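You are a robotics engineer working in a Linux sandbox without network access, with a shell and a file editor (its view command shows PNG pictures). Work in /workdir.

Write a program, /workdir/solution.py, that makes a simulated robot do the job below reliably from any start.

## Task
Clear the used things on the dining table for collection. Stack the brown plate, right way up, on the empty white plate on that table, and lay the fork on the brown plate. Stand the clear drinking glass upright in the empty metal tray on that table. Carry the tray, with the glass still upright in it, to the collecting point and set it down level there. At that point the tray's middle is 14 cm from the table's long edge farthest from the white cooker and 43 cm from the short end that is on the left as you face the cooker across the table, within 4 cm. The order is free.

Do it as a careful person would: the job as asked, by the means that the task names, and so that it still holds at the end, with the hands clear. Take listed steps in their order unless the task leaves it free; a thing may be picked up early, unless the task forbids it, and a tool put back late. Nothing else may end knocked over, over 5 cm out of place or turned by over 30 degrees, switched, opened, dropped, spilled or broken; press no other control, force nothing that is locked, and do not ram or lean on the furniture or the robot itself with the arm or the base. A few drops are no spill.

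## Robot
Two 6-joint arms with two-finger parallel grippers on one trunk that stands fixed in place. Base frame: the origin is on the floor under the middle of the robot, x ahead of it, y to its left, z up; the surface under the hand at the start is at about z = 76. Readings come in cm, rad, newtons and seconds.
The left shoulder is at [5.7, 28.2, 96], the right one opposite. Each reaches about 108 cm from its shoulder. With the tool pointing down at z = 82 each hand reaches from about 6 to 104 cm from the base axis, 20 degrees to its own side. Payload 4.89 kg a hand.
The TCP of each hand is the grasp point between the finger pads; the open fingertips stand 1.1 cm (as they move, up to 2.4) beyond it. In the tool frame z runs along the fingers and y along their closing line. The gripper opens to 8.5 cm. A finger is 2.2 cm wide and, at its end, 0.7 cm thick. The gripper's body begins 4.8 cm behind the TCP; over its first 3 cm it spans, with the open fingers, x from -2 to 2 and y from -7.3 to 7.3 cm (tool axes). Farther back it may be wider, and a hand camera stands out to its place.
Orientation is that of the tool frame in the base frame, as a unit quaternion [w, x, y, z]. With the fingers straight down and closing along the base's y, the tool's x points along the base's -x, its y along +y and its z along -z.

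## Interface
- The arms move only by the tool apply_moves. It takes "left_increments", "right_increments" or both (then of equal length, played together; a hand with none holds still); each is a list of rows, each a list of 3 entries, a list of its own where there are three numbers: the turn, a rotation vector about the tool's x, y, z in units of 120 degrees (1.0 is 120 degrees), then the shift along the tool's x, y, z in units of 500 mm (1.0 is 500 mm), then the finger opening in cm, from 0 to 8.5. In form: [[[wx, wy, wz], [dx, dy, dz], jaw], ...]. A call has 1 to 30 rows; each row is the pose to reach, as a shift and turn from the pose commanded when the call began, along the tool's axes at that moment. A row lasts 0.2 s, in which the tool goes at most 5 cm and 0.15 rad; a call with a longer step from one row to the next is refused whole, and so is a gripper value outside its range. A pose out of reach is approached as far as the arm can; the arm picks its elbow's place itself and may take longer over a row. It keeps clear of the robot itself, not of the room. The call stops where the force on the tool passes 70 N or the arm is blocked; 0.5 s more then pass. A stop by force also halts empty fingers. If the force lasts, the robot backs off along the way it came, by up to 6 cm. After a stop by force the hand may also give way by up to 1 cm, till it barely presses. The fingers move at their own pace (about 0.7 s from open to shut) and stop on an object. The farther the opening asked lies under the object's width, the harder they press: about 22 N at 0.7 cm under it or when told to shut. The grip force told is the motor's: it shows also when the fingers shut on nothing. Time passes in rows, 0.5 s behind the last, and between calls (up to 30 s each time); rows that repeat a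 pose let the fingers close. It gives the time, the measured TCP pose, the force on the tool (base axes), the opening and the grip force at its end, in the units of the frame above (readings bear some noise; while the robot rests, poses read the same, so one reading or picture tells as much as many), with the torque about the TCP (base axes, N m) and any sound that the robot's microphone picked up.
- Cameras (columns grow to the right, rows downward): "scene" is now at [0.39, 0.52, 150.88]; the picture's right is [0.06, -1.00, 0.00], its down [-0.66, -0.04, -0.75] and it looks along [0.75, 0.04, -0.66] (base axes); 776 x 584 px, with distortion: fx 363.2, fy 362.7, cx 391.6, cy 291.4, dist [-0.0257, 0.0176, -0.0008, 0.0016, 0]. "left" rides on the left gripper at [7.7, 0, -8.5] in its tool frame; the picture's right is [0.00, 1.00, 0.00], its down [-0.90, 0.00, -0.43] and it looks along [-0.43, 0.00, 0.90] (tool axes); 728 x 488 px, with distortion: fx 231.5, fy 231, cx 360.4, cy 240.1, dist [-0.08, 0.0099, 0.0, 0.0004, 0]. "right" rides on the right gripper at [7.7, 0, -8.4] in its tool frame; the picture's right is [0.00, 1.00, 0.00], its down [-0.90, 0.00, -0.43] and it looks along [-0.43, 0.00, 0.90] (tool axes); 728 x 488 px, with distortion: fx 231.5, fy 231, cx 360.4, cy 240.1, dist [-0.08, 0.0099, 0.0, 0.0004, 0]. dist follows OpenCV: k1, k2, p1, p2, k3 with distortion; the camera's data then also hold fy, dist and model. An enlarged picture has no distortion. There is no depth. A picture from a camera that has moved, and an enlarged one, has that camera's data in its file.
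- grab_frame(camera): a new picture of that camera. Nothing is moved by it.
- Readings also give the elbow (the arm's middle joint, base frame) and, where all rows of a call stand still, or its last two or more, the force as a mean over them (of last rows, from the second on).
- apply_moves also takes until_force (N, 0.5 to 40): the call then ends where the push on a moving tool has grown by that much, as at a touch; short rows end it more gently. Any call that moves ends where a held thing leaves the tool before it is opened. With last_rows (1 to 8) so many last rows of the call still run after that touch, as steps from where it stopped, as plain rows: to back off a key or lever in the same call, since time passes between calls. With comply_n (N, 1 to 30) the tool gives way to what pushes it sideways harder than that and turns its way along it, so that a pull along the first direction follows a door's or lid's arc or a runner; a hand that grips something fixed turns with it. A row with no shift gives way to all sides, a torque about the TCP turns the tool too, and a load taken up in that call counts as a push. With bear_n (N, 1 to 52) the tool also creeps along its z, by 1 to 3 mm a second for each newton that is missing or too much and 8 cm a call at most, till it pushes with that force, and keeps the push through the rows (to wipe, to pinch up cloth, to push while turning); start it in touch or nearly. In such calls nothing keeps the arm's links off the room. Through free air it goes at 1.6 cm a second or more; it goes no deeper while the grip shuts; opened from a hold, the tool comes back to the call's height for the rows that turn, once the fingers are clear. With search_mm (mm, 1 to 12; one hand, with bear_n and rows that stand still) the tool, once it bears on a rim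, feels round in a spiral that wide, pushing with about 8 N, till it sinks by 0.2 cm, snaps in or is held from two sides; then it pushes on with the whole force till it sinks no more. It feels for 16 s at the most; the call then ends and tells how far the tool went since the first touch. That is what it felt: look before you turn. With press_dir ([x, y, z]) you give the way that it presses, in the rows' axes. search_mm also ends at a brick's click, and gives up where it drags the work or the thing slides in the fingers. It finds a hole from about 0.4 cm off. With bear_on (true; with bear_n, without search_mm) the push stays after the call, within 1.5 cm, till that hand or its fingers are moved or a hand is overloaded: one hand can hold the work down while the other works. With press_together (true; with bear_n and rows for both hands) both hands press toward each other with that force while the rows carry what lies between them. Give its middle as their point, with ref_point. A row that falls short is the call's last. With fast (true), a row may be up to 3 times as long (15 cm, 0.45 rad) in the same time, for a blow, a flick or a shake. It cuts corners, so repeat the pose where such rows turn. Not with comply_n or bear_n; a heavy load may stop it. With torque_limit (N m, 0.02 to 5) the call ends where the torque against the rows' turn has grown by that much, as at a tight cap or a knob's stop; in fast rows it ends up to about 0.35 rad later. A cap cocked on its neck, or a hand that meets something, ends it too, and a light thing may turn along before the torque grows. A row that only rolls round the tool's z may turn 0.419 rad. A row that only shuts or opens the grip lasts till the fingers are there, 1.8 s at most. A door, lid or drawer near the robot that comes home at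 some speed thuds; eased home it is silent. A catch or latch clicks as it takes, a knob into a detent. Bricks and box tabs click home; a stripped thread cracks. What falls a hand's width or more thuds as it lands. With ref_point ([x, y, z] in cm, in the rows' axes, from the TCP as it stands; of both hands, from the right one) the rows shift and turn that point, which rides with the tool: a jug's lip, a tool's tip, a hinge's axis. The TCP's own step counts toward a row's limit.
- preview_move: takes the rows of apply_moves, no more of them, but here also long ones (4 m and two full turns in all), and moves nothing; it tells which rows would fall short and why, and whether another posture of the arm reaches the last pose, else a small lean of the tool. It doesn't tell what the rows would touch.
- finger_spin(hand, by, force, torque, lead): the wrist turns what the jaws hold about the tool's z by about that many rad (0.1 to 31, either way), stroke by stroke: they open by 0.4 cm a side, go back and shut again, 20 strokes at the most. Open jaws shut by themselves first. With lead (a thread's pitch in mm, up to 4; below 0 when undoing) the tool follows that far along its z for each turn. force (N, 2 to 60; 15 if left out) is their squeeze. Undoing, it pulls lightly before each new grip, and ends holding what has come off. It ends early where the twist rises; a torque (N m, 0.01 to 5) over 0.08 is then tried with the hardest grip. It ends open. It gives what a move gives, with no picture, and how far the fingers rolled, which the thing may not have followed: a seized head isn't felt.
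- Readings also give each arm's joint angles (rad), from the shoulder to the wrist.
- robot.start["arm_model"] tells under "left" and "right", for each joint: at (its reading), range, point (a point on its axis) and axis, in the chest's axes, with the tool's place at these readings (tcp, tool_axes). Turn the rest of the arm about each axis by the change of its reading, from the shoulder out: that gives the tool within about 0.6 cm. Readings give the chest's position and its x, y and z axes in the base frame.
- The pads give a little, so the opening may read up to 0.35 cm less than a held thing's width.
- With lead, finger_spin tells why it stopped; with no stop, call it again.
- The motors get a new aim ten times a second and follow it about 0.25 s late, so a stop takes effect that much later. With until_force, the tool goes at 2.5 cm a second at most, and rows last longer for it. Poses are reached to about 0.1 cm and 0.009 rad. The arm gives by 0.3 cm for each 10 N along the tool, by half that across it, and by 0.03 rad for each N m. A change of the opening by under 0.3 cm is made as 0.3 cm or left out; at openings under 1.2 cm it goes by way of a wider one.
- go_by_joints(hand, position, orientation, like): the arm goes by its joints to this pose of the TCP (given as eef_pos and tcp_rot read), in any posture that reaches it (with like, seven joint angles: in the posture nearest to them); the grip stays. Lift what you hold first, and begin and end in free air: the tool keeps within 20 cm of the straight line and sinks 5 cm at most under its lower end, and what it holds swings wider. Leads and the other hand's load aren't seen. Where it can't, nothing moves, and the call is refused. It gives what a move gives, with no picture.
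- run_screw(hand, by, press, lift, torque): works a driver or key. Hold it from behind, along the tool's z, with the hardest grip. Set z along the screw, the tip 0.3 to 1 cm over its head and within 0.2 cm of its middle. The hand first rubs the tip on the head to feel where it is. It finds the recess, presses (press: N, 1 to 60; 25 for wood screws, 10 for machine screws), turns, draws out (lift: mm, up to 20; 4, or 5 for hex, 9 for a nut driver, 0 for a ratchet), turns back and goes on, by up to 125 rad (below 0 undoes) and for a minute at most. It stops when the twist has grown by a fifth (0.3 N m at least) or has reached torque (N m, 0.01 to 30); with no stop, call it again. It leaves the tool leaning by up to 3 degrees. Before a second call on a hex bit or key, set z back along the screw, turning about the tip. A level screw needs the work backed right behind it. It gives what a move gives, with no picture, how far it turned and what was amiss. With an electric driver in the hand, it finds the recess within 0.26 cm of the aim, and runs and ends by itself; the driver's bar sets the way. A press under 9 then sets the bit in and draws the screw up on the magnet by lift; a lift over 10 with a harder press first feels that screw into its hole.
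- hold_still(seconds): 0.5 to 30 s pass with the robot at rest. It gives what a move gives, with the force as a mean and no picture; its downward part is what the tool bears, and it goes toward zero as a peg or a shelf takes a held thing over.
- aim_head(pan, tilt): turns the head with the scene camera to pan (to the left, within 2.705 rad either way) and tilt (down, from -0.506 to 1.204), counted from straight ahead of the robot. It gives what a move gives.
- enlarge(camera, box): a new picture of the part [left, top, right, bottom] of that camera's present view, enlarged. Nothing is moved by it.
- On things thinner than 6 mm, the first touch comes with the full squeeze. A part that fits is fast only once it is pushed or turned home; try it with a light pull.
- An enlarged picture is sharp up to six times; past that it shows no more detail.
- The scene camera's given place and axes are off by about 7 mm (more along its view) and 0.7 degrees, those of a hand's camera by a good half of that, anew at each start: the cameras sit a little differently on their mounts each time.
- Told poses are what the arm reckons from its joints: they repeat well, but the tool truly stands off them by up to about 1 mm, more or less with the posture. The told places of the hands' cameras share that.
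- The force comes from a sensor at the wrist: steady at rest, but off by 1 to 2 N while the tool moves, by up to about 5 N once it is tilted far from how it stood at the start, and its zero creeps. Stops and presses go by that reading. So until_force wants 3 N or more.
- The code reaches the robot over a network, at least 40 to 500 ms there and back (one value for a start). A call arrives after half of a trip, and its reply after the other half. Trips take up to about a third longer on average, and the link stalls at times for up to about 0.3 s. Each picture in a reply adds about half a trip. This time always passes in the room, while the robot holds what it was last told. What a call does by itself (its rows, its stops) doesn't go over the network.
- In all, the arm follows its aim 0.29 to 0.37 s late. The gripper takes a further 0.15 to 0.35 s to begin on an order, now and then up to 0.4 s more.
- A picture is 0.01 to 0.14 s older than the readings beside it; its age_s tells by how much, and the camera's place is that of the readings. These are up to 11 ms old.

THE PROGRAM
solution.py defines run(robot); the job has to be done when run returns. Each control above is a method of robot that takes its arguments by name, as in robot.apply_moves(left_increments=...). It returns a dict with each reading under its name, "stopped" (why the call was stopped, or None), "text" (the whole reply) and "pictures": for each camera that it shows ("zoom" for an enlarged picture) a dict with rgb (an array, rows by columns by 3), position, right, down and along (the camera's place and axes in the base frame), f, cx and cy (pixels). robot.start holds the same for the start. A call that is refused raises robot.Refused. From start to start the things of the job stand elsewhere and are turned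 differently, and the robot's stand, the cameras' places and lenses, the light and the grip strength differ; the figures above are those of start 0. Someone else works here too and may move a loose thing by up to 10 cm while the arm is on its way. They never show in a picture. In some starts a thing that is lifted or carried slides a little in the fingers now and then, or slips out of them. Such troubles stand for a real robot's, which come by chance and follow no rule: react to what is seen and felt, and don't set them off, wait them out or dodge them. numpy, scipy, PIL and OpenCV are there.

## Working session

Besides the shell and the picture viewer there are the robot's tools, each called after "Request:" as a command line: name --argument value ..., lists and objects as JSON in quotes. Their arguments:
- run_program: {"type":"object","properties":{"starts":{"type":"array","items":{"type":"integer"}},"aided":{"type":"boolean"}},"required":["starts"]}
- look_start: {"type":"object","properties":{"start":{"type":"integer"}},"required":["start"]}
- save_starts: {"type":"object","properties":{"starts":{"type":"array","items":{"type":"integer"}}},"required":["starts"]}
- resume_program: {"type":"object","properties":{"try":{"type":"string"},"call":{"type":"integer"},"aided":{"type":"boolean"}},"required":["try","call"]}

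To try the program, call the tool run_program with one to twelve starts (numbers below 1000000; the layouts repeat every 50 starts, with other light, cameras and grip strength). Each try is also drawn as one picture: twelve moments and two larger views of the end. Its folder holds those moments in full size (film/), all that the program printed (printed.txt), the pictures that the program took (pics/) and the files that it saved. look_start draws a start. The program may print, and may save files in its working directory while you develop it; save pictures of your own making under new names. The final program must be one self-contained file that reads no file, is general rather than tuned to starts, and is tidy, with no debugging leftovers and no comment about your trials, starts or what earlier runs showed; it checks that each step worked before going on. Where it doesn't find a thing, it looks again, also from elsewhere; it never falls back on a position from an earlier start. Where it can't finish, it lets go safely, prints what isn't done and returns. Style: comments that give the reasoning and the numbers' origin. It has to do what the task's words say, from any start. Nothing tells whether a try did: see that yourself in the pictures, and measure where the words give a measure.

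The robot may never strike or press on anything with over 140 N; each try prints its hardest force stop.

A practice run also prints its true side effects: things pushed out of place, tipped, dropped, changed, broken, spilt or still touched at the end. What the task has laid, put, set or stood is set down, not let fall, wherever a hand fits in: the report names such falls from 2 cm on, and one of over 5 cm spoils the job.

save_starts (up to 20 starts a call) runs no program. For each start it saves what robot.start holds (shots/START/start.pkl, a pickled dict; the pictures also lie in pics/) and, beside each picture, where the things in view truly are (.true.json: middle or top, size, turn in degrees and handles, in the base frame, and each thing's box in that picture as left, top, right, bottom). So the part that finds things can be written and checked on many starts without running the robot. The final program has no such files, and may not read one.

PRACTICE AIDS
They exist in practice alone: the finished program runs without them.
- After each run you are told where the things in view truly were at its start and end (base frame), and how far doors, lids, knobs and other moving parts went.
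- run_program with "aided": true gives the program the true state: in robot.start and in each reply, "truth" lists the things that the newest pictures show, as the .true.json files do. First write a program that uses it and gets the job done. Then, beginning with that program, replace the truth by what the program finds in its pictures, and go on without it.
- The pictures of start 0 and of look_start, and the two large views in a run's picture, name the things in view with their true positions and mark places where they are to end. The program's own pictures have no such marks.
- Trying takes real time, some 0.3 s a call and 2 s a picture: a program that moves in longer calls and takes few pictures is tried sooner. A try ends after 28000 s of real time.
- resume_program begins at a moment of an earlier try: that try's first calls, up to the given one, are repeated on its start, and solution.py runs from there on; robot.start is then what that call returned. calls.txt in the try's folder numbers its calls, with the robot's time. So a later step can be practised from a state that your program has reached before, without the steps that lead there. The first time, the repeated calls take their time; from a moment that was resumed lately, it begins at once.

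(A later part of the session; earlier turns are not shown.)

```bash
cd /workdir && ls && wc -l src/* && cat build.sh && cat src/a_geometry.py src/b_arm.py
```

```text
__pycache__
build.sh
dev
pics
runs
shots
solution.py
src
start0
tools
view
  155 src/a_geometry.py
  180 src/b_arm.py
  282 src/c1_match.py
  204 src/c2_eyes.py
  332 src/d_plan.py
  347 src/e_job.py
 1500 total
#!/bin/bash
cd /workdir
S="src/a_geometry.py src/b_arm.py src/c1_match.py src/c2_eyes.py src/d_plan.py src/e_job.py"
case $1 in
 dev) cat $S dev/logger.py $2 > solution.py;;
 final) cat $S > solution.py;;
esac
python3 -m py_compile solution.py && wc -l solution.py; python3 -m pyflakes solution.py 2>/dev/null | head; date
"""Clear the dining table: glass into the tray, brown plate onto the white one, fork onto the
brown plate, tray to the collecting point.

The program repeats one cycle: survey the table with the head camera, choose a step that is
still open, measure its thing with a hand camera, move it, and survey again. So every step is
checked, and a thing that was moved or has slipped is simply taken up where it now is.

Lengths are in cm and angles in degrees (joints: rad). A pose is a 4 x 4 matrix in the base frame.
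"""
from collections import Counter
from contextlib import suppress
from dataclasses import dataclass
from itertools import product

import cv2
import numpy as np
from scipy.ndimage import map_coordinates, maximum_filter, maximum_filter1d, uniform_filter1d
from scipy.optimize import least_squares, minimize
from scipy.spatial import cKDTree
from scipy.spatial.transform import Rotation

TABLE_Z = 76.0              # given height of the surface under the hands
FROM_LONG_EDGE = 14.0       # the collecting point, as the task words it
FROM_LEFT_END = 43.0
OPEN = 8.5                  # widest opening of the fingers


# ---------------------------------------------------------------------------- poses

def shift(x=0.0, y=0.0, z=0.0):
    pose = np.eye(4)
    pose[:3, 3] = x, y, z
    return pose


def turn(axis, degrees):
    i, j = {"x": (1, 2), "y": (2, 0), "z": (0, 1)}[axis]
    c, s = np.cos(np.radians(degrees)), np.sin(np.radians(degrees))
    pose = np.eye(4)
    pose[i, i], pose[i, j], pose[j, i], pose[j, j] = c, -s, s, c
    return pose


def spin(rotvec):
    pose = np.eye(4)
    pose[:3, :3] = cv2.Rodrigues(np.array(rotvec, float))[0]
    return pose


def rotvec(pose):
    return Rotation.from_matrix(pose[:3, :3]).as_rotvec()


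def inv(pose):
    return np.linalg.inv(pose)


def place(pose, points):
    """Points given in the frame of pose, in the base frame."""
    return np.asarray(points, float) @ pose[:3, :3].T + pose[:3, 3]


def level(x, y, z, yaw=0.0):
    return shift(x, y, z) @ turn("z", yaw)


def yaw_of(pose):
    return np.degrees(np.arctan2(pose[1, 0], pose[0, 0]))


def upright(pose):
    return pose[2, 2] > 0.7


def apart(a, b):
    """Distance between two poses as seen from above."""
    return np.linalg.norm(a[:2, 3] - b[:2, 3])


def blend(a, b, share):
    pose = a @ spin(share * rotvec(inv(a) @ b))
    pose[:3, 3] = a[:3, 3] + share * (b[:3, 3] - a[:3, 3])
    return pose


DOWN = turn("y", 180)       # fingers straight down, hand camera on the side of -x


def leaning(degrees):
    """Fingers down and leaning towards +x by that much; they close along y."""
    return turn("y", -degrees) @ DOWN


# ---------------------------------------------------------------------------- the things
# Each has its origin under its middle; the tray's length and the fork's tines lie along +x.

PLATE_R, PLATE_H = 11.0, 2.6        # rim of either plate
GLASS_R, GLASS_H = 3.3, 9.5
GLASS_WALL = (0, 7), (2.4, GLASS_R)     # heights and radii of its taper; above that it is straight
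TRAY_L, TRAY_W, TRAY_H = 28.0, 19.0, 4.5
TRAY_FLOOR = 0.4
NAPKIN = 24.0                       # a square, lying open beside the tray or partly under it
FORK_L = 18.2
THINGS = ("brown", "white", "tray", "glass", "fork")     # the plates go by their colours
SMALL = ("glass", "fork")           # these show best to a hand's camera
# A glass that has fallen over, in a level frame under its middle with x towards its rim.
FALLEN = shift(-GLASS_H / 2, 0, 2.4) @ turn("y", 83)


@dataclass(frozen=True)
class Rest:
    below: str          # what a thing is to end on
    rise: float         # how much higher than that its foot is then
    half: tuple         # half extent of the box round that one's middle in which it lies on it


RESTS_ON = {
    "glass": Rest("tray", TRAY_FLOOR, (TRAY_L / 2 - 2.5, TRAY_W / 2 - 2.5)),
    "brown": Rest("white", 0.9, (5, 5)),        # nested, rim over rim
    "fork": Rest("brown", 1.7, (7, 7)),         # its ends bridge the dish
}


def circle(radius, z, count=None):
    angle = np.linspace(0, 2 * np.pi, count or int(2 * np.pi * radius) + 1, endpoint=False)
    return np.stack([radius * np.cos(angle), radius * np.sin(angle), np.full_like(angle, z)], 1)


def rounded_box(length, width, corner, z, count=96):
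    """Evenly spaced points round a rectangle with rounded corners."""
    arc = circle(corner, z, 64) @ turn("z", 180 / 64)[:3, :3].T
    arc[:, :2] += np.sign(arc[:, :2]) * [length / 2 - corner, width / 2 - corner]
    loop = np.vstack([arc, arc[:1]])
    along = np.r_[0, np.cumsum(np.linalg.norm(np.diff(loop, axis=0), axis=1))]
    at = np.linspace(0, along[-1], count, endpoint=False)
    return np.stack([np.interp(at, along, loop[:, k]) for k in range(3)], 1)


def grid(xs, ys, z=0.0):
    return np.array([(x, y, z) for x in xs for y in ys], float)


_DISH = np.vstack([circle(r, np.interp(r, [6.0, PLATE_R], [0.2, PLATE_H]))
                   for r in np.linspace(1, PLATE_R, 9)])
# Points about 1 cm apart on each thing's surface, for keeping clear of it.
SURFACE = {
    "brown": _DISH,
    "white": _DISH,
    "glass": np.vstack([circle(np.interp(z, *GLASS_WALL), z) for z in np.linspace(0, GLASS_H, 9)]),
    "tray": np.vstack([rounded_box(TRAY_L - 0.3 * d, TRAY_W - 0.3 * d, 1.5, TRAY_H - d)
                       for d in np.linspace(0, TRAY_H, 5)]
                      + [grid(np.arange(-12, 13, 1.5), np.arange(-7.5, 8, 1.5), TRAY_FLOOR)]),
    "fork": np.vstack([grid(np.linspace(-FORK_L / 2, FORK_L / 2, 19), [-0.7, 0.7], z)
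                       for z in (0.0, 0.8)]),
}


# ---------------------------------------------------------------------------- the arms

def fingertip(jaw):
    """How far the fingertips stand beyond the TCP: they ride on links 5.75 cm long, which
    gives the stated 1.1 cm when open and 2.4 cm when shut."""
    return np.sqrt(5.75 ** 2 - (jaw / 2 - 0.55) ** 2) - 3.3


def gripper_balls(jaw):
    """The gripper and its camera as balls (x, y, z, radius) in the tool frame."""
    tip, half = fingertip(jaw), jaw / 2
    knuckle = (5.55 + 0.65 * (jaw / OPEN) ** 0.5, -6.4 - 2.4 * jaw / OPEN)
    outline = np.array([(half + 0.35, tip - 0.35, 0.35), (half + 0.6, tip - 3.0, 0.6),
                        (half + 2.55, tip - 5.1, 0.6), (*knuckle, 0.6)])
    inner_link = np.linspace((half + 1.2, tip - 4.4, 1.0), (2.2, -6.0, 1.2), 4)
    side = np.vstack([np.linspace(a, b, 4) for a, b in zip(outline, outline[1:])] + [inner_link])
    balls = [(x, sign * y, z, r) for y, z, r in side for sign in (-1, 1) for x in (-0.75, 0.75)]
    balls += [(0, y, -6.8, 2.0) for y in (-2.5, 0, 2.5)]
    balls += [(0, 0, z, 4.2) for z in (-10.5, -14, -17.5, -21, -24.2, -26.5)]
    balls += [(8.2, 0, -9.7, 2.9)]
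    return np.array(balls)


class Arm:
    """One arm: its kinematics (a UR type, solved in closed form with the elbow up) and moves."""

    def __init__(self, link, side):
        self.link, self.side = link, side
        self.sign = 1 if side == "left" else -1
        self.jaw = OPEN
        model = link.state["arm_model"][side]
        point, axis = np.array(model["point"]), np.array(model["axis"])
        self.limits = np.array(model["range"])[[0, 1, 3, 4, 5, 6]]
        self.base = point[0] + link.state["chest position"]

        def across(vector, direction):
            return np.linalg.norm(np.cross(vector, direction))

        self.upper = across(point[3] - point[1], axis[1])
        self.fore = across(point[4] - point[3], axis[1])
        self.sideways = (point[5] - point[0]) @ axis[1]
        self.wrist = across(point[6] - point[5], axis[6])
        self.tool = across(np.array(model["tcp"]) - point[5], axis[5])

    def reading(self, name):
        return self.link.state[f"{self.side}_{name}"]

    @property
    def pose(self):
        w, x, y, z = self.reading("tcp_rot")
        return shift(*self.reading("eef_pos")) @ spin(Rotation.from_quat([x, y, z, w]).as_rotvec())

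    @property
    def joints(self):
        return np.array(self.reading("joint angles"))[[0, 1, 3, 4, 5, 6]]

    @property
    def gap(self):
        return self.reading("finger_gap")

    @property
    def holding(self):
        """Told to shut, and kept apart by something; the thinnest is the tray's 0.3 cm wall."""
        return self.jaw == 0 and self.gap > 0.15

    def frames(self, q):
        """Poses of the shoulder, elbow, first wrist joint and TCP at the joint angles q."""
        q = np.degrees(q)
        shoulder = shift(*self.base) @ turn("z", -self.sign * q[0]) @ turn("y", q[1])
        elbow = shoulder @ shift(z=self.upper) @ turn("y", q[2])
        wrist = elbow @ shift(0, self.sideways, self.fore) @ turn("y", -q[3])
        tool = (wrist @ shift(x=self.wrist) @ turn("x", self.sign * (q[4] - 90))
                @ shift(z=-self.tool) @ turn("z", self.sign * q[5]) @ DOWN)
        return shoulder, elbow, wrist, tool

    def solve(self, pose):
        """Joint angles for a TCP pose, or None. The arm stays 1 cm short of full stretch, 0.12 rad
        off the joints' ends and 21 degrees off the wrist's singular posture, and a low wrist
        stays 19 cm ahead of the shoulder, clear of the robot's platform."""
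        x, z = pose[:3, 0], pose[:3, 2]
        centre = pose[:3, 3] - self.tool * z - self.base
        distance = np.hypot(centre[0], centre[1])
        if distance < 2 * abs(self.sideways):
            return None
        pan = np.arctan2(centre[1], centre[0]) - np.arcsin(self.sideways / distance)
        ahead = np.array([np.cos(pan), np.sin(pan), 0])
        left = np.array([-ahead[1], ahead[0], 0])
        if abs(z @ left) > 0.93:
            return None
        axis = np.cross(z, left)
        axis /= np.linalg.norm(axis)
        wrist = centre - self.wrist * axis
        out, up = wrist @ ahead, wrist[2]
        a, b = self.upper, self.fore
        if np.hypot(out, up) > a + b - 1.0 or (wrist[0] < 19 and up < 0):
            return None
        elbow = np.arccos((out ** 2 + up ** 2 - a * a - b * b) / (2 * a * b))
        lift = np.arctan2(out, up) - np.arctan2(b * np.sin(elbow), a + b * np.cos(elbow))
        pitch = np.arctan2(-axis[2], axis @ ahead)
        roll = np.arctan2(np.cross(axis, x) @ z, -axis @ x)
        q = np.array([-self.sign * pan, lift, elbow, lift + elbow - pitch,
                      np.pi / 2 + self.sign * np.arcsin(z @ left), self.sign * roll])
        inside = (q > self.limits[:, 0] + 0.12) & (q < self.limits[:, 1] - 0.12)
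        return q if inside.all() else None

    def balls(self, q, jaw):
        """The whole arm as balls (x, y, z, radius) in the base frame."""
        shoulder, elbow, wrist, tool = self.frames(q)
        balls = gripper_balls(jaw)
        balls[:, :3] = place(tool, balls[:, :3])
        s = self.sideways
        for frame, start, end, radius in ((wrist, (-2, 0, 0), (self.wrist, 0, 0), 4.3),
                                          (wrist, (0, 0, 0), (0, -1.1 * s, 0), 4.3),
                                          (elbow, (0, 0, 0), (0, 0, self.fore), 5.0),
                                          (elbow, (0, 0, 0), (0, 1.1 * s, 0), 6.5),
                                          (shoulder, (0, s, 0), (0, s, self.upper), 6.5)):
            count = int(np.linalg.norm(np.subtract(end, start)) / 3.5) + 2
            centres = place(frame, np.linspace(start, end, count))
            balls = np.vstack([balls, np.c_[centres, np.full(count, radius)]])
        return balls

    def play(self, poses, **options):
        """One row of apply_moves for each pose: turns in units of 120 degrees, shifts of 50 cm.
        False if the robot ended the call early."""
        here = inv(self.pose)
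        rows = [[(rotvec(here @ pose) / np.radians(120)).tolist(),
                 ((here @ pose)[:3, 3] / 50).tolist(), float(self.jaw)] for pose in poses]
        return not self.link.call("apply_moves", **{self.side + "_increments": rows}, **options)["stopped"]

    def follow(self, corners, step=4.0, swing=7.0, **guard):
        """Go through the poses at up to step cm and swing degrees a row, with a gentle start
        and stop. False if the robot ended the move early."""
        corners = [self.pose] + list(corners)
        lengths = [max(np.linalg.norm(b[:3, 3] - a[:3, 3]) / step,
                       np.degrees(np.linalg.norm(rotvec(inv(a) @ b))) / swing, 1e-3)
                   for a, b in zip(corners, corners[1:])]
        along = np.r_[0, np.cumsum(lengths)]
        count = int(np.ceil(along[-1]))
        if count > 28:                                  # a call has 30 rows at most
            middle = np.interp(min(27, count / 2), along, range(len(corners)))
            k = int(middle)
            stop = blend(corners[k], corners[k + 1], middle - k)
            return (self.follow(corners[1:k + 1] + [stop], step, swing, **guard)
                    and self.follow(corners[k + 1:], step, swing, **guard))
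        pace = np.ones(1) if count == 1 else np.r_[0.3, 0.7, np.ones(count - 2), 0.7, 0.3]
        at = np.interp(np.cumsum(pace) / pace.sum() * along[-1], along, range(len(corners)))
        index = np.minimum(at.astype(int), len(corners) - 2)
        poses = [blend(corners[k], corners[k + 1], a - k) for k, a in zip(index, at)]
        return self.play(poses, **guard)

    def reached(self, pose, within=1.0):
        return np.linalg.norm((self.pose - pose)[:3, 3]) < within

    def touch(self, pose, force):
        """Creep towards pose; True if something pushed back with that force on the way."""
        return not self.follow([pose], step=0.35, swing=2.0, until_force=force)

    def lower(self):
        """Straight down till what is held stands on something."""
        self.touch(shift(z=TABLE_Z - self.pose[2, 3]) @ self.pose, 4)

    def set_jaw(self, jaw, pose=None):
        """Open or shut the fingers, and wait the second that they take to start and arrive."""
        self.jaw = jaw
        self.play([self.pose if pose is None else pose] * 5)


class Link:
    """The robot's controls, and its newest readings."""

    def __init__(self, robot):
        self.robot = robot
        self.state = dict(robot.start)

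    def call(self, control, **arguments):
        reply = getattr(self.robot, control)(**arguments)
        self.state.update(reply)
        return reply
```

```bash
cd /workdir && cat src/c1_match.py
```

```text
# ---------------------------------------------------------------------------- finding things
# A picture is redrawn as seen from straight above at the height of a thing's rim. There the
# rim has its true size and shape whichever camera took it, so one pattern finds it.

CELL = 0.1                  # cm to a pixel of these top views
COARSE = 3                  # the search goes over every third pixel


def camera_pose(picture):
    pose = shift(*picture["position"])
    pose[:3, :3] = np.c_[picture["right"], picture["down"], picture["along"]]
    return pose


def pixels(picture, pose, points):
    ray = place(inv(pose), points)
    flat = np.clip(ray[..., :2] / np.maximum(ray[..., 2:], 0.01), -3, 3)
    k1, k2 = picture.get("dist", (0, 0))[:2]
    square = (flat ** 2).sum(-1, keepdims=True)
    focal = [picture["f"], picture.get("fy", picture["f"])]
    return flat * (1 + k1 * square + k2 * square ** 2) * focal + [picture["cx"], picture["cy"]]


def plane(centre, half, z, cell=CELL):
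    xs, ys = (c + cell * np.arange(-round(h / cell), round(h / cell) + 1) for c, h in zip(centre, half))
    return np.stack(np.broadcast_arrays(xs[:, None], ys[None, :], z), -1)


class View:
    """Pictures taken from one pose. The balls (x, y, z, radius) hide what lies behind them."""

    def __init__(self, pictures, pose, balls=()):
        self.pictures, self.pose, self.balls = pictures, pose, np.reshape(balls, (-1, 4))

    def top(self, points):
        """Colours at a grid of points, and which of them are in free view. Where pictures
        overlap they fade into each other, for each has its own exposure."""
        colour, weight, free = 0, 0, False
        centres, radii = self.balls[:, :3], self.balls[:, 3]
        depths = place(inv(self.pose), centres)[:, 2]
        for picture in self.pictures:
            rows, columns = picture["rgb"].shape[:2]
            mask = np.ones((rows, columns), np.uint8)
            for (u, v), radius, depth in zip(pixels(picture, self.pose, centres), radii, depths):
                if depth > radius + 1:
                    cv2.circle(mask, (int(u), int(v)), int((radius + 0.3) * picture["f"] / depth), 0, -1)
            at = pixels(picture, self.pose, points).astype(np.float32)
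            inside = np.minimum(at, np.float32([columns, rows]) - at).min(-1).clip(1e-3)[..., None]
            colour += inside * cv2.remap(picture["rgb"], at, None, cv2.INTER_LINEAR,
                                         borderMode=cv2.BORDER_REPLICATE)
            weight += inside
            free |= cv2.remap(mask, at, None, cv2.INTER_NEAREST) > 0
        return np.log(colour / weight + 12), free       # 12 grey levels drown the grain in the dark


def blur(image, cm):
    return cv2.GaussianBlur(image, (0, 0), cm / CELL)


def ramp(value, low, high):
    return np.clip((value - low) / (high - low), 0, 1)


def edges(light):
    """Cosine and sine of twice the direction across an edge, fading out for faint ones. Wood
    grain and wicker then cancel round a closed outline, and a faint rim counts like a bold one."""
    dx, dy = np.gradient(blur(light, 0.06), CELL, axis=(0, 1))
    xx, yy, xy = (blur((a * b).mean(-1), 0.08) for a, b in ((dx, dx), (dy, dy), (dx, dy)))
    return np.dstack([xx - yy, 2 * xy]) / (xx + yy + 0.5 ** 2)[..., None]


def dent(image, width):
    """How far streaks up to that wide lie under their surroundings."""
    size = int(width / CELL) | 1
    disc = cv2.getStructuringElement(cv2.MORPH_ELLIPSE, (size, size))
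    return cv2.morphologyEx(blur(image, 0.05), cv2.MORPH_BLACKHAT, disc)


def warmth(light):
    """Red over blue: about 1 for the wood, 0 for white and steel."""
    return light[..., 0] - light[..., 2]


def greenness(light):
    return light[..., 1] - (light[..., 0] + light[..., 2]) / 2


def pale(light):
    return ramp(warmth(light), 0.6, 0.35)


def white(light):
    return pale(light) * ramp(light[..., 1], 4.6, 5.0) * ramp(greenness(light), 0.1, 0.04)


def glaze_line(light):
    """A fine dark line runs round the brown plate. The white plate has one too, so white counts
    against it."""
    chalk = ramp(warmth(light), 0.4, 0.2) * ramp(light[..., 1], 4.6, 5.0)
    return ramp(dent(light[..., 0], 0.6), 0.02, 0.15) - 2.5 * chalk


def steel(light):
    return pale(light) * ramp(blur(greenness(light), 0.5), 0.08, 0.03)


def cloth(light):
    """The napkin's green and white checks, 3.5 cm from one to the next."""
    return ramp(warmth(light), 0.35, 0.2) * ramp(cv2.dilate(blur(greenness(light), 0.2), np.ones((31, 31))), 0.05, 0.1)


def metal_bar(light):
    """The fork is less red than both the wood and the brown plate, and mostly darker."""
    redness = blur(light[..., 0] - light[..., 1], 0.08)
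    return 0.7 * ramp(dent(redness, 2.8), 0.02, 0.12) + 0.3 * ramp(dent(light[..., 0], 2.8), 0.1, 0.45)


def dark_line(light):
    return ramp(dent(light[..., 1], 0.7), 0.05, 0.45)


def brighter(light):
    return ramp(light[..., 1] - blur(light[..., 1], 2.0), -0.25, 0.25)


def stroke(points, edge=0.0, tone=0.0):
    """A line of a pattern as rows (x, y, direction across it, weight of an edge along it,
    weight of the thing's tone on it)."""
    dx, dy = np.gradient(points[:, :2], axis=0).T
    return np.c_[points[:, :2], np.arctan2(dx, -dy), np.tile([edge, tone], (len(points), 1)) / len(points)]


def ring(radius, **weights):
    return stroke(circle(radius, 0, 120), **weights)


def box(length, width, corner, grown, **weights):
    return stroke(rounded_box(length + 2 * grown, width + 2 * grown, max(corner + grown, 0.1), 0, 200), **weights)


def bar(start, end, **weights):
    return stroke(np.linspace(start, end, 40), **weights)


@dataclass(frozen=True)
class Pattern:
    height: float           # of the outline over the thing's foot
    tone: callable          # what sets the thing off from its surroundings, from 0 to 1
    turns: range            # the yaws to try; they span the thing's symmetry
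    least: float            # about 0.6 of a clear view's score: less is not taken for the thing
    strokes: list


# Strokes of positive weight lie on the thing's lines; those of negative weight lie beside them,
# so that clutter, which has edges everywhere, scores nothing.
ROUND = range(1)
RIM = [ring(10.3, edge=0.5), ring(11.0, edge=0.5)]
PATTERNS = {
    "white": Pattern(PLATE_H, white, ROUND, 0.7,
                     RIM + [ring(9.4, edge=-0.3), ring(11.9, edge=-0.3),
                            ring(5, tone=0.2), ring(10.7, tone=0.4), ring(11.6, tone=-0.4)]),
    # Its outer ring is wide, for when stacked the white plate's rim shows right beside it.
    "brown": Pattern(PLATE_H, glaze_line, ROUND, 0.42,
                     RIM + [ring(9.2, edge=-0.4), ring(12.6, edge=-0.2), ring(10.45, tone=0.4)]),
    # The tray's flange is 0.9 cm wide, centred on its nominal outline.
    "tray": Pattern(TRAY_H, steel, range(0, 180, 4), 0.62,
                    [box(TRAY_L, TRAY_W, 1.8, grown, edge=edge, tone=tone) for grown, edge, tone in
                     ((-1.2, -0.2, 0.1), (-0.45, 0.4, 0), (0, 0, 0.4), (0.45, 0.5, 0), (1.2, -0.3, -0.5))]),
    "napkin": Pattern(0.1, cloth, range(-45, 45, 3), 0.35,
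                      [box(NAPKIN, NAPKIN, 0, grown, edge=edge, tone=tone) for grown, edge, tone in
                       ((-4, 0, 0.2), (-1, 0, 0.2), (-0.4, 0, 0.2), (0, 0.2, 0), (0.4, 0, -0.3), (1, 0, -0.3))]),
    # The handle is 1.4 cm wide and ends at x = 0.5, the neck at 4; the head is 2.2 cm wide.
    "fork": Pattern(0.6, metal_bar, range(0, 360, 6), 0.68,
                    [bar((x0, side * y), (x1, side * y), edge=edge / 2, tone=tone / 2)
                     for side in (-1, 1) for x0, x1, y, edge, tone in
                     ((-8.8, 0.3, 0.3, 0, 0.4), (-8.8, 0.3, 0.7, 0.3, 0), (-8.8, 0.3, 1.4, -0.2, -0.4),
                      (1.0, 3.6, 0.15, 0.15, 0.15), (1.0, 3.6, 0.8, -0.1, -0.15),
                      (4.2, 5.2, 0.8, 0.05, 0.15), (4.2, 8.8, 1.9, -0.1, -0.2),
                      (5.4, 8.8, 0.3, 0.1, 0.05), (5.4, 8.8, 0.9, 0.1, 0.05))]
                    + [bar((x, -y), (x, y), edge=0.07) for x, y in ((-9.1, 0.5), (0.5, 0.6), (4.0, 1.0))]
                    + [bar((x, 0), (x * 1.15, 0), edge=-0.08, tone=-0.08) for x in (-9.8, 9.8)]),
    # The rim is a thin dark ring. It is round at this height only if the glass stands upright.
    "glass": Pattern(GLASS_H, dark_line, ROUND, 0.45,
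                     [ring(3.2, edge=0.6, tone=0.6), ring(2.6, edge=-0.15, tone=-0.3),
                      ring(3.8, edge=-0.15, tone=-0.3)]),
    # The glass on its side. Its strokes depend on the way it is seen: fallen_glass draws them.
    "fallen": Pattern(GLASS_R, dark_line, range(0, 360, 8), 0.6, []),
    # The table's top is brighter than the floor and the chairs. One edge alone scores 0.7.
    "corner": Pattern(0, brighter, range(-14, 15, 2), 0.9,
                      [bar((inward, -inward), end, edge=edge, tone=tone) for inward, edge, tone in
                       ((1.5, 0, 0.2), (0.5, 0, 0.3), (0, 0.2, 0), (-0.5, 0, -0.3), (-1.5, 0, -0.2))
                       for end in ((inward, -24), (18, -inward))]),
}


def fallen_glass(ray):
    """The strokes of a glass that lies, as seen along that ray: its sides and its two ends, of
    which the one that faces the camera is a dark ring."""
    def seen(points, **weights):
        points = place(FALLEN, points)
        return stroke(points - ray * (points[:, 2:] - GLASS_R) / ray[2], **weights)

    def end(z, grown=0.0):
        return circle(np.interp(z, *GLASS_WALL) + grown - 0.1, z, 80)

    x, y, along = ray @ FALLEN[:3, :3]
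    near, far, outward = (GLASS_H, 0, 0.5) if along < 0 else (0, GLASS_H, -0.5)
    z = np.linspace(0, GLASS_H, 40)[:, None]
    across = np.array([-y, x, 0]) / np.hypot(x, y)
    return ([seen(z * [0, 0, 1] + side * (np.interp(z, *GLASS_WALL) + grown) * across, edge=edge)
             for side in (-1, 1) for grown, edge in ((-0.1, 0.3), (0.7, -0.3))]
            + [seen(end(near), edge=0.3, tone=0.3), seen(end(near + outward, 0.6), edge=-0.2, tone=-0.2),
               seen(end(far), edge=0.2)])


def find(name, view, frame, half, expected=None):
    """Search for a thing that stands in a box: frame is the box's middle, at the height of the
    thing's foot, and half its half extent. Gives (score, pose). A find where the thing was
    expected counts a fifth more."""
    pattern = PATTERNS[name]
    ray = place(frame, (0, 0, pattern.height)) - view.pose[:3, 3]

    def drawn(yaw):
        return np.vstack(pattern.strokes or fallen_glass(ray @ turn("z", yaw)[:3, :3]))

    reach = max(np.linalg.norm(drawn(yaw)[:, :2], axis=1).max() for yaw in pattern.turns)
    points = plane(frame[:2, 3], np.abs(frame[:2, :2]) @ half + reach, frame[2, 3] + pattern.height)
    light, free = view.top(points)
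    fields = np.dstack([edges(light), pattern.tone(light), np.ones_like(free)]) * free[..., None]
    fields = np.ascontiguousarray(fields.transpose(2, 0, 1), np.float32)

    def laid(yaw):
        """The pattern's points when turned, and their weights on the four fields."""
        strokes = drawn(yaw)
        across, edge, tone = 2 * (strokes[:, 2] + np.radians(yaw)), strokes[:, 3], strokes[:, 4]
        size = np.abs(edge) + np.abs(tone)
        return (strokes[:, :2] @ turn("z", yaw)[:2, :2].T,
                (edge * np.cos(across), edge * np.sin(across), tone, size / size.sum()))

    def score(sums):
        """Up to a quarter of a thing may be hidden at no loss."""
        return sum(sums[:3]) / np.maximum(sums[3], 0.75)

    def refine(x, y, yaw):
        def misfit(step):
            offsets, weights = laid(yaw + 8 * step[2])      # 8 degrees move a rim by about 1 cm
            at = ((offsets + (x, y) + step[:2] - points[0, 0, :2]) / CELL).T
            return -score([map_coordinates(f, at, order=1) @ w for f, w in zip(fields, weights)])

        fit = minimize(misfit, np.zeros(3), method="Nelder-Mead",
                       options=dict(initial_simplex=0.2 * np.eye(4, 3, -1), xatol=0.01, fatol=1e-3))
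        pose = level(x + fit.x[0], y + fit.x[1], frame[2, 3], yaw + 8 * fit.x[2])
        pose = alike(name, pose, frame if expected is None else expected)
        return -fit.fun * (1.2 if expected is not None and moved(name, pose, expected) < 3 else 1), pose

    cell = CELL * COARSE
    coarse = [cv2.blur(field, (COARSE, COARSE))[::COARSE, ::COARSE] for field in fields]
    middles = points[::COARSE, ::COARSE]
    bins = cell * (np.arange(-round(reach / cell) - 1, round(reach / cell) + 1) + 0.5)
    scores = []
    for yaw in pattern.turns:
        offsets, weights = laid(yaw)
        scores.append(score([cv2.filter2D(field, -1, np.histogram2d(*offsets.T, bins, weights=w)[0])
                             for field, w in zip(coarse, weights)]))
    scores = np.where((np.abs(place(inv(frame), middles)[..., :2]) <= half).all(-1), scores, -9)
    peaks = np.argwhere(scores == maximum_filter(scores, 7))
    peaks = peaks[np.argsort(-scores[tuple(peaks.T)])[:6]]
    return max((refine(*middles[i, j, :2], pattern.turns[k]) for k, i, j in peaks), key=lambda fit: fit[0])


def alike(name, pose, other):
    """Of the poses in which a symmetric thing looks the same, the one turned most like other."""
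    period = {"fork": 360, "fallen": 360, "corner": 360, "tray": 180, "napkin": 90}.get(name, 0.01)
    return pose @ turn("z", period * round(yaw_of(inv(pose) @ other) / period))


def moved(name, pose, other):
    """How far the ends of a thing lie apart in two poses, seen from above."""
    ends = [(-9, 0, 0), (9, 0, 0)]
    return np.linalg.norm((place(alike(name, pose, other), ends) - place(other, ends))[:, :2], axis=1).max()
```

```bash
cd /workdir && cat src/c2_eyes.py
```

```text
def standing_things(view, corner):
    """Points in what else stands on the table: the basket, the mug, the jug and the bowl, which
    are straw, red or blue. Each is given half again the height that its outline shows, since
    its pale top may not count to that, and 15 cm at most."""
    cell = 0.5
    points = plane(place(corner, (42, -65, 0)), (40, 63), TABLE_Z, cell)
    light, _ = view.top(points)
    smooth = cv2.GaussianBlur(light, (0, 0), 1.5)
    straw = (greenness(smooth) > np.median(greenness(smooth)) + 0.055) & (warmth(smooth) > 0.25)
    red = (greenness(light) < -0.15) & (light[..., 0] > 4.4)
    filled = np.zeros(points.shape[:2], np.uint8)
    for mask in (straw, red, warmth(light) < -0.25):
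        mask = cv2.morphologyEx(mask.astype(np.uint8), cv2.MORPH_OPEN, np.ones((5, 5)))
        for outline in cv2.findContours(mask, cv2.RETR_EXTERNAL, cv2.CHAIN_APPROX_SIMPLE)[0]:
            if cv2.boundingRect(outline)[3] * cell > 8:     # what stands is drawn out; a stain is not
                cv2.fillConvexPoly(filled, cv2.convexHull(outline), 1)
    camera, columns, found = view.pose[:3, 3], points[::2, ::2][filled[::2, ::2] > 0], []
    above = camera[2] - TABLE_Z
    for height in range(16):
        behind = camera + (columns - camera) * above / (above - height / 1.5)
        at = ((behind - points[0, 0])[:, :2] / cell).T
        columns = columns[map_coordinates(filled, at, order=0, mode="nearest") > 0]
        found.append(columns + [0, 0, height])
    return np.vstack(found)


def hiding(view, world, names):
    """The view with those things masked too."""
    points = [place(world[name], SURFACE[name]) for name in names if name in world]
    return View(view.pictures, view.pose, np.vstack([view.balls] + [np.c_[p, np.full(len(p), 0.6)] for p in points]))


def locate(name, view, world, frame, half):
    """The pose of a thing that shows in that box or on what it belongs on; else None."""
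    covers = {"white": ["brown"], "napkin": ["tray"], "fork": ["tray", "glass", "brown", "white"]}
    score, pose = find(name, hiding(view, world, covers.get(name, ())), frame, half, world.get(name))
    if name in RESTS_ON and RESTS_ON[name].below in world:
        # Seen aslant, a raised thing also fits on the table a little farther off: a tie goes to this.
        rest = RESTS_ON[name]
        raised = find(name, view, world[rest.below] @ shift(z=rest.rise), rest.half, world.get(name))
        if raised[0] * 1.1 > score:
            score, pose = raised
    return pose if score > PATTERNS[name].least else None


def check_fallen(view, world, last):
    """For a glass that isn't where it last was: see if it lies within 24 cm of there. Seen aslant,
    the mouth of a lying glass passes for an upright one's rim, and an upright glass for one
    that lies with its mouth away; so the find whose mouth faces the camera is believed."""
    fits = [find("fallen", view, shift(*last[:2, 3] + offset, TABLE_Z), (8, 8))
            for offset in product((-16, 0, 16), repeat=2)]
    score, pose = max(fits, key=lambda fit: fit[0])
    faces = (inv(pose) @ view.pose)[0, 3] > 0
    if score > PATTERNS["fallen"].least and (faces or "glass" not in world):
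        world["glass"] = pose @ FALLEN


def mount_errors(sightings):
    """How each camera truly sits, from sightings (camera, its told pose, thing, point seen).
    All sightings of one thing should agree to 0.15 cm, while a mount is off by about 0.5 cm and
    0.5 degrees on each axis. A hand camera's error turns with the wrist, which gives it away."""
    cameras = ("scene", "left", "right")
    names = np.array([name for _, _, name, _ in sightings])

    def errors(values):
        return {camera: shift(*six[:3]) @ spin(np.radians(six[3:]))
                for camera, six in zip(cameras, values.reshape(3, 6))}

    def misfit(values):
        error, hits = errors(values), []
        for camera, told, _, point in sightings:
            pose = told @ error[camera]
            ray = pose[:3, :3] @ place(inv(told), point)
            hits.append((pose[:3, 3] + ray * (point[2] - pose[2, 3]) / ray[2])[:2])
        hits = np.array(hits)
        scatter = [hits[names == name] - hits[names == name].mean(0) for name in set(names)]
        return np.r_[np.vstack(scatter).ravel() / 0.15, values / 0.5]

    return errors(least_squares(misfit, np.zeros(18), loss="soft_l1", f_scale=1.5).x)


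class Eyes:
    """The cameras. They fill in the world: a dict with the pose of each thing that has been
    found, that of the table's near left "corner", and points in the "others" on the table."""

    # All that the arms can reach, in three boxes; the head camera enlarges each about 3 times.
    TILES = [(shift(73, y, TABLE_Z), (30, 23)) for y in (44, 0, -44)]
    REACH = (shift(72, 0, TABLE_Z), (27, 58))

    def __init__(self, link, arms):
        self.link, self.arms = link, {arm.side: arm for arm in arms}
        self.lens = dict(link.state["pictures"])
        self.mount = {side: inv(arm.pose) @ camera_pose(self.lens[side]) for side, arm in self.arms.items()}
        self.error = {camera: np.eye(4) for camera in self.lens}

    def view(self, camera, pictures):
        balls = np.vstack([arm.balls(arm.joints, arm.gap) for arm in self.arms.values()])
        return View(pictures, camera_pose(pictures[0]) @ self.error[camera], balls)

    def frame(self, camera):
        self.lens[camera] = self.link.call("grab_frame", camera=camera)["pictures"][camera]
        return self.view(camera, [self.lens[camera]])

    def zoom(self, camera, *boxes, height=5):
        """A view made of enlarged pictures of boxes (frame, half extent) of that height."""
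        lens = self.lens[camera]
        told = self.arms[camera].pose @ self.mount[camera] if camera in self.arms else camera_pose(lens)
        size = np.array(lens["rgb"].shape[1::-1])
        pictures = []
        for frame, (x, y) in boxes:
            at = pixels(lens, told, place(frame, list(product((-x, x), (-y, y), (0, height)))))
            edges_px = np.r_[np.clip(at.min(0), 0, size - 60), np.clip(at.max(0), 60, size)]
            reply = self.link.call("enlarge", camera=camera, box=edges_px.astype(int).tolist())
            pictures.append(reply["pictures"]["zoom"])
        return self.view(camera, pictures)

    def calibrate(self, hand_views):
        """Uncorrected, the cameras misplace things by up to 3 cm (head) and 1 cm (hands), which is
        more than a grip allows. The things themselves serve as marks to correct them by."""
        self.frame("scene")
        head, world, sightings = self.zoom("scene", *self.TILES), {}, []
        for name in THINGS:
            pattern = PATTERNS[name]
            covered = hiding(head, world, list(world) if name in ("white", "fork") else ())
            world[name] = find(name, covered, *self.REACH)[1]
            sightings.append(("scene", head.pose, name, place(world[name], (0, 0, pattern.height))))
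            for camera, view in hand_views:
                if apart(world[name], view.pose) < 36:      # seen within 45 degrees of the vertical
                    score, pose = find(name, view, world[name], (4, 4))
                    if score > pattern.least:
                        sightings.append((camera, view.pose, name, place(pose, (0, 0, pattern.height))))
        self.error = mount_errors(sightings)

    def corner(self, camera):
        """The robot stands at the long edge that is farthest from the cooker and faces it, so the
        collecting point is measured from the near left corner. A hand camera sees that from
        above; the head would take the table's front face for a part of its top."""
        below = shift(*self.arms[camera].pose[:2, 3], TABLE_Z) @ shift(-8, 16)
        score, pose = find("corner", self.zoom(camera, (below @ shift(8, -4), (20, 22))), below, (16, 20))
        return pose if score > PATTERNS["corner"].least else None

    def survey(self, world):
        """Bring the world up to date from the head camera; what it doesn't show is dropped."""
        world["others"] = standing_things(self.frame("scene"), world["corner"])
        view = self.zoom("scene", *self.TILES)
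        stacked = "brown" in world and "white" in world and apart(world["brown"], world["white"]) < 5
        for name in (*THINGS, "napkin"):
            pose = locate(name, view, world, *tabletop(world))
            if pose is not None:
                world[name] = pose
            elif name != "white" or not stacked:
                world.pop(name, None)
            elif "brown" in world and apart(world["brown"], world["white"]) > 5:
                world["white"] = shift(*world["brown"][:2, 3], TABLE_Z)     # moved, and still under it
        return view

    def search(self, hand, world):
        """Add what a hand's camera shows below it of the things that the world lacks."""
        missing = [name for name in THINGS if name not in world]
        view = self.frame(hand) if missing else None
        for name in missing:
            pose = locate(name, view, world, shift(73, self.arms[hand].pose[1, 3], TABLE_Z), (23, 30))
            if pose is not None:
                world[name] = pose

    def close(self, name, world, hand=None):
        """Look at one thing with the head camera, or with that of a hand near it. Gives its pose,
        or None. The box is 11 cm wide to each side, for the thing may have been moved by 10. A
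        large thing shows best to the head; the hand sees it at a glancing angle or in part."""
        frame = shift(*world[name][:2, 3], TABLE_Z)
        size = {"glass": 8, "tray": 26}.get(name, 21)
        for camera in filter(None, (hand, "scene") if name in SMALL else ("scene", hand)):
            view = self.zoom(camera, (frame, (size, size)), height=PATTERNS[name].height + 1)
            pose = locate(name, view, world, frame, (11, 11))
            if pose is not None:
                return pose
        return None

    def shifted_plate(self, expected):
        """How far the head camera sees the plate in the hand from where it should be."""
        frame = shift(*expected[:3, 3])
        score, pose = find("brown", self.zoom("scene", (frame, (16, 16))), frame, (4, 4), expected)
        return (pose - frame)[:3, 3] * (score > PATTERNS["brown"].least)

    def sunk_glass(self, hand, expected):
        """How far the glass in that hand has slid down. Its side next to the hand's camera is
        unrolled, and there the rim is a straight dark line. The measure is good to about 0.5 cm,
        and after 4 cm the glass would be past the fingertips."""
        view = self.frame(hand)
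        x, y, _ = place(inv(expected), view.pose[:3, 3])
        angles = np.arctan2(y, x) + np.arange(-3.5, 3.5, CELL) / GLASS_R
        drops = np.arange(-0.6, 4.4, CELL)
        side = np.broadcast_arrays(GLASS_R * np.cos(angles), GLASS_R * np.sin(angles), GLASS_H - drops[:, None])
        light, free = view.top(place(expected, np.stack(side, -1)))
        lines = ((dark_line(light) + edges(light)[..., 0]) * free).sum(1) / np.maximum(free.sum(1), 1)
        drop = drops[np.argmax(lines)]
        return drop if drop > 0.6 and lines.max() > 0.9 else 0.0      # a clear rim gives 1.3 or more


def tabletop(world):
    """The box of the table's top that the arms can reach."""
    return world["corner"] @ shift(29, -65), (27, 60)
```

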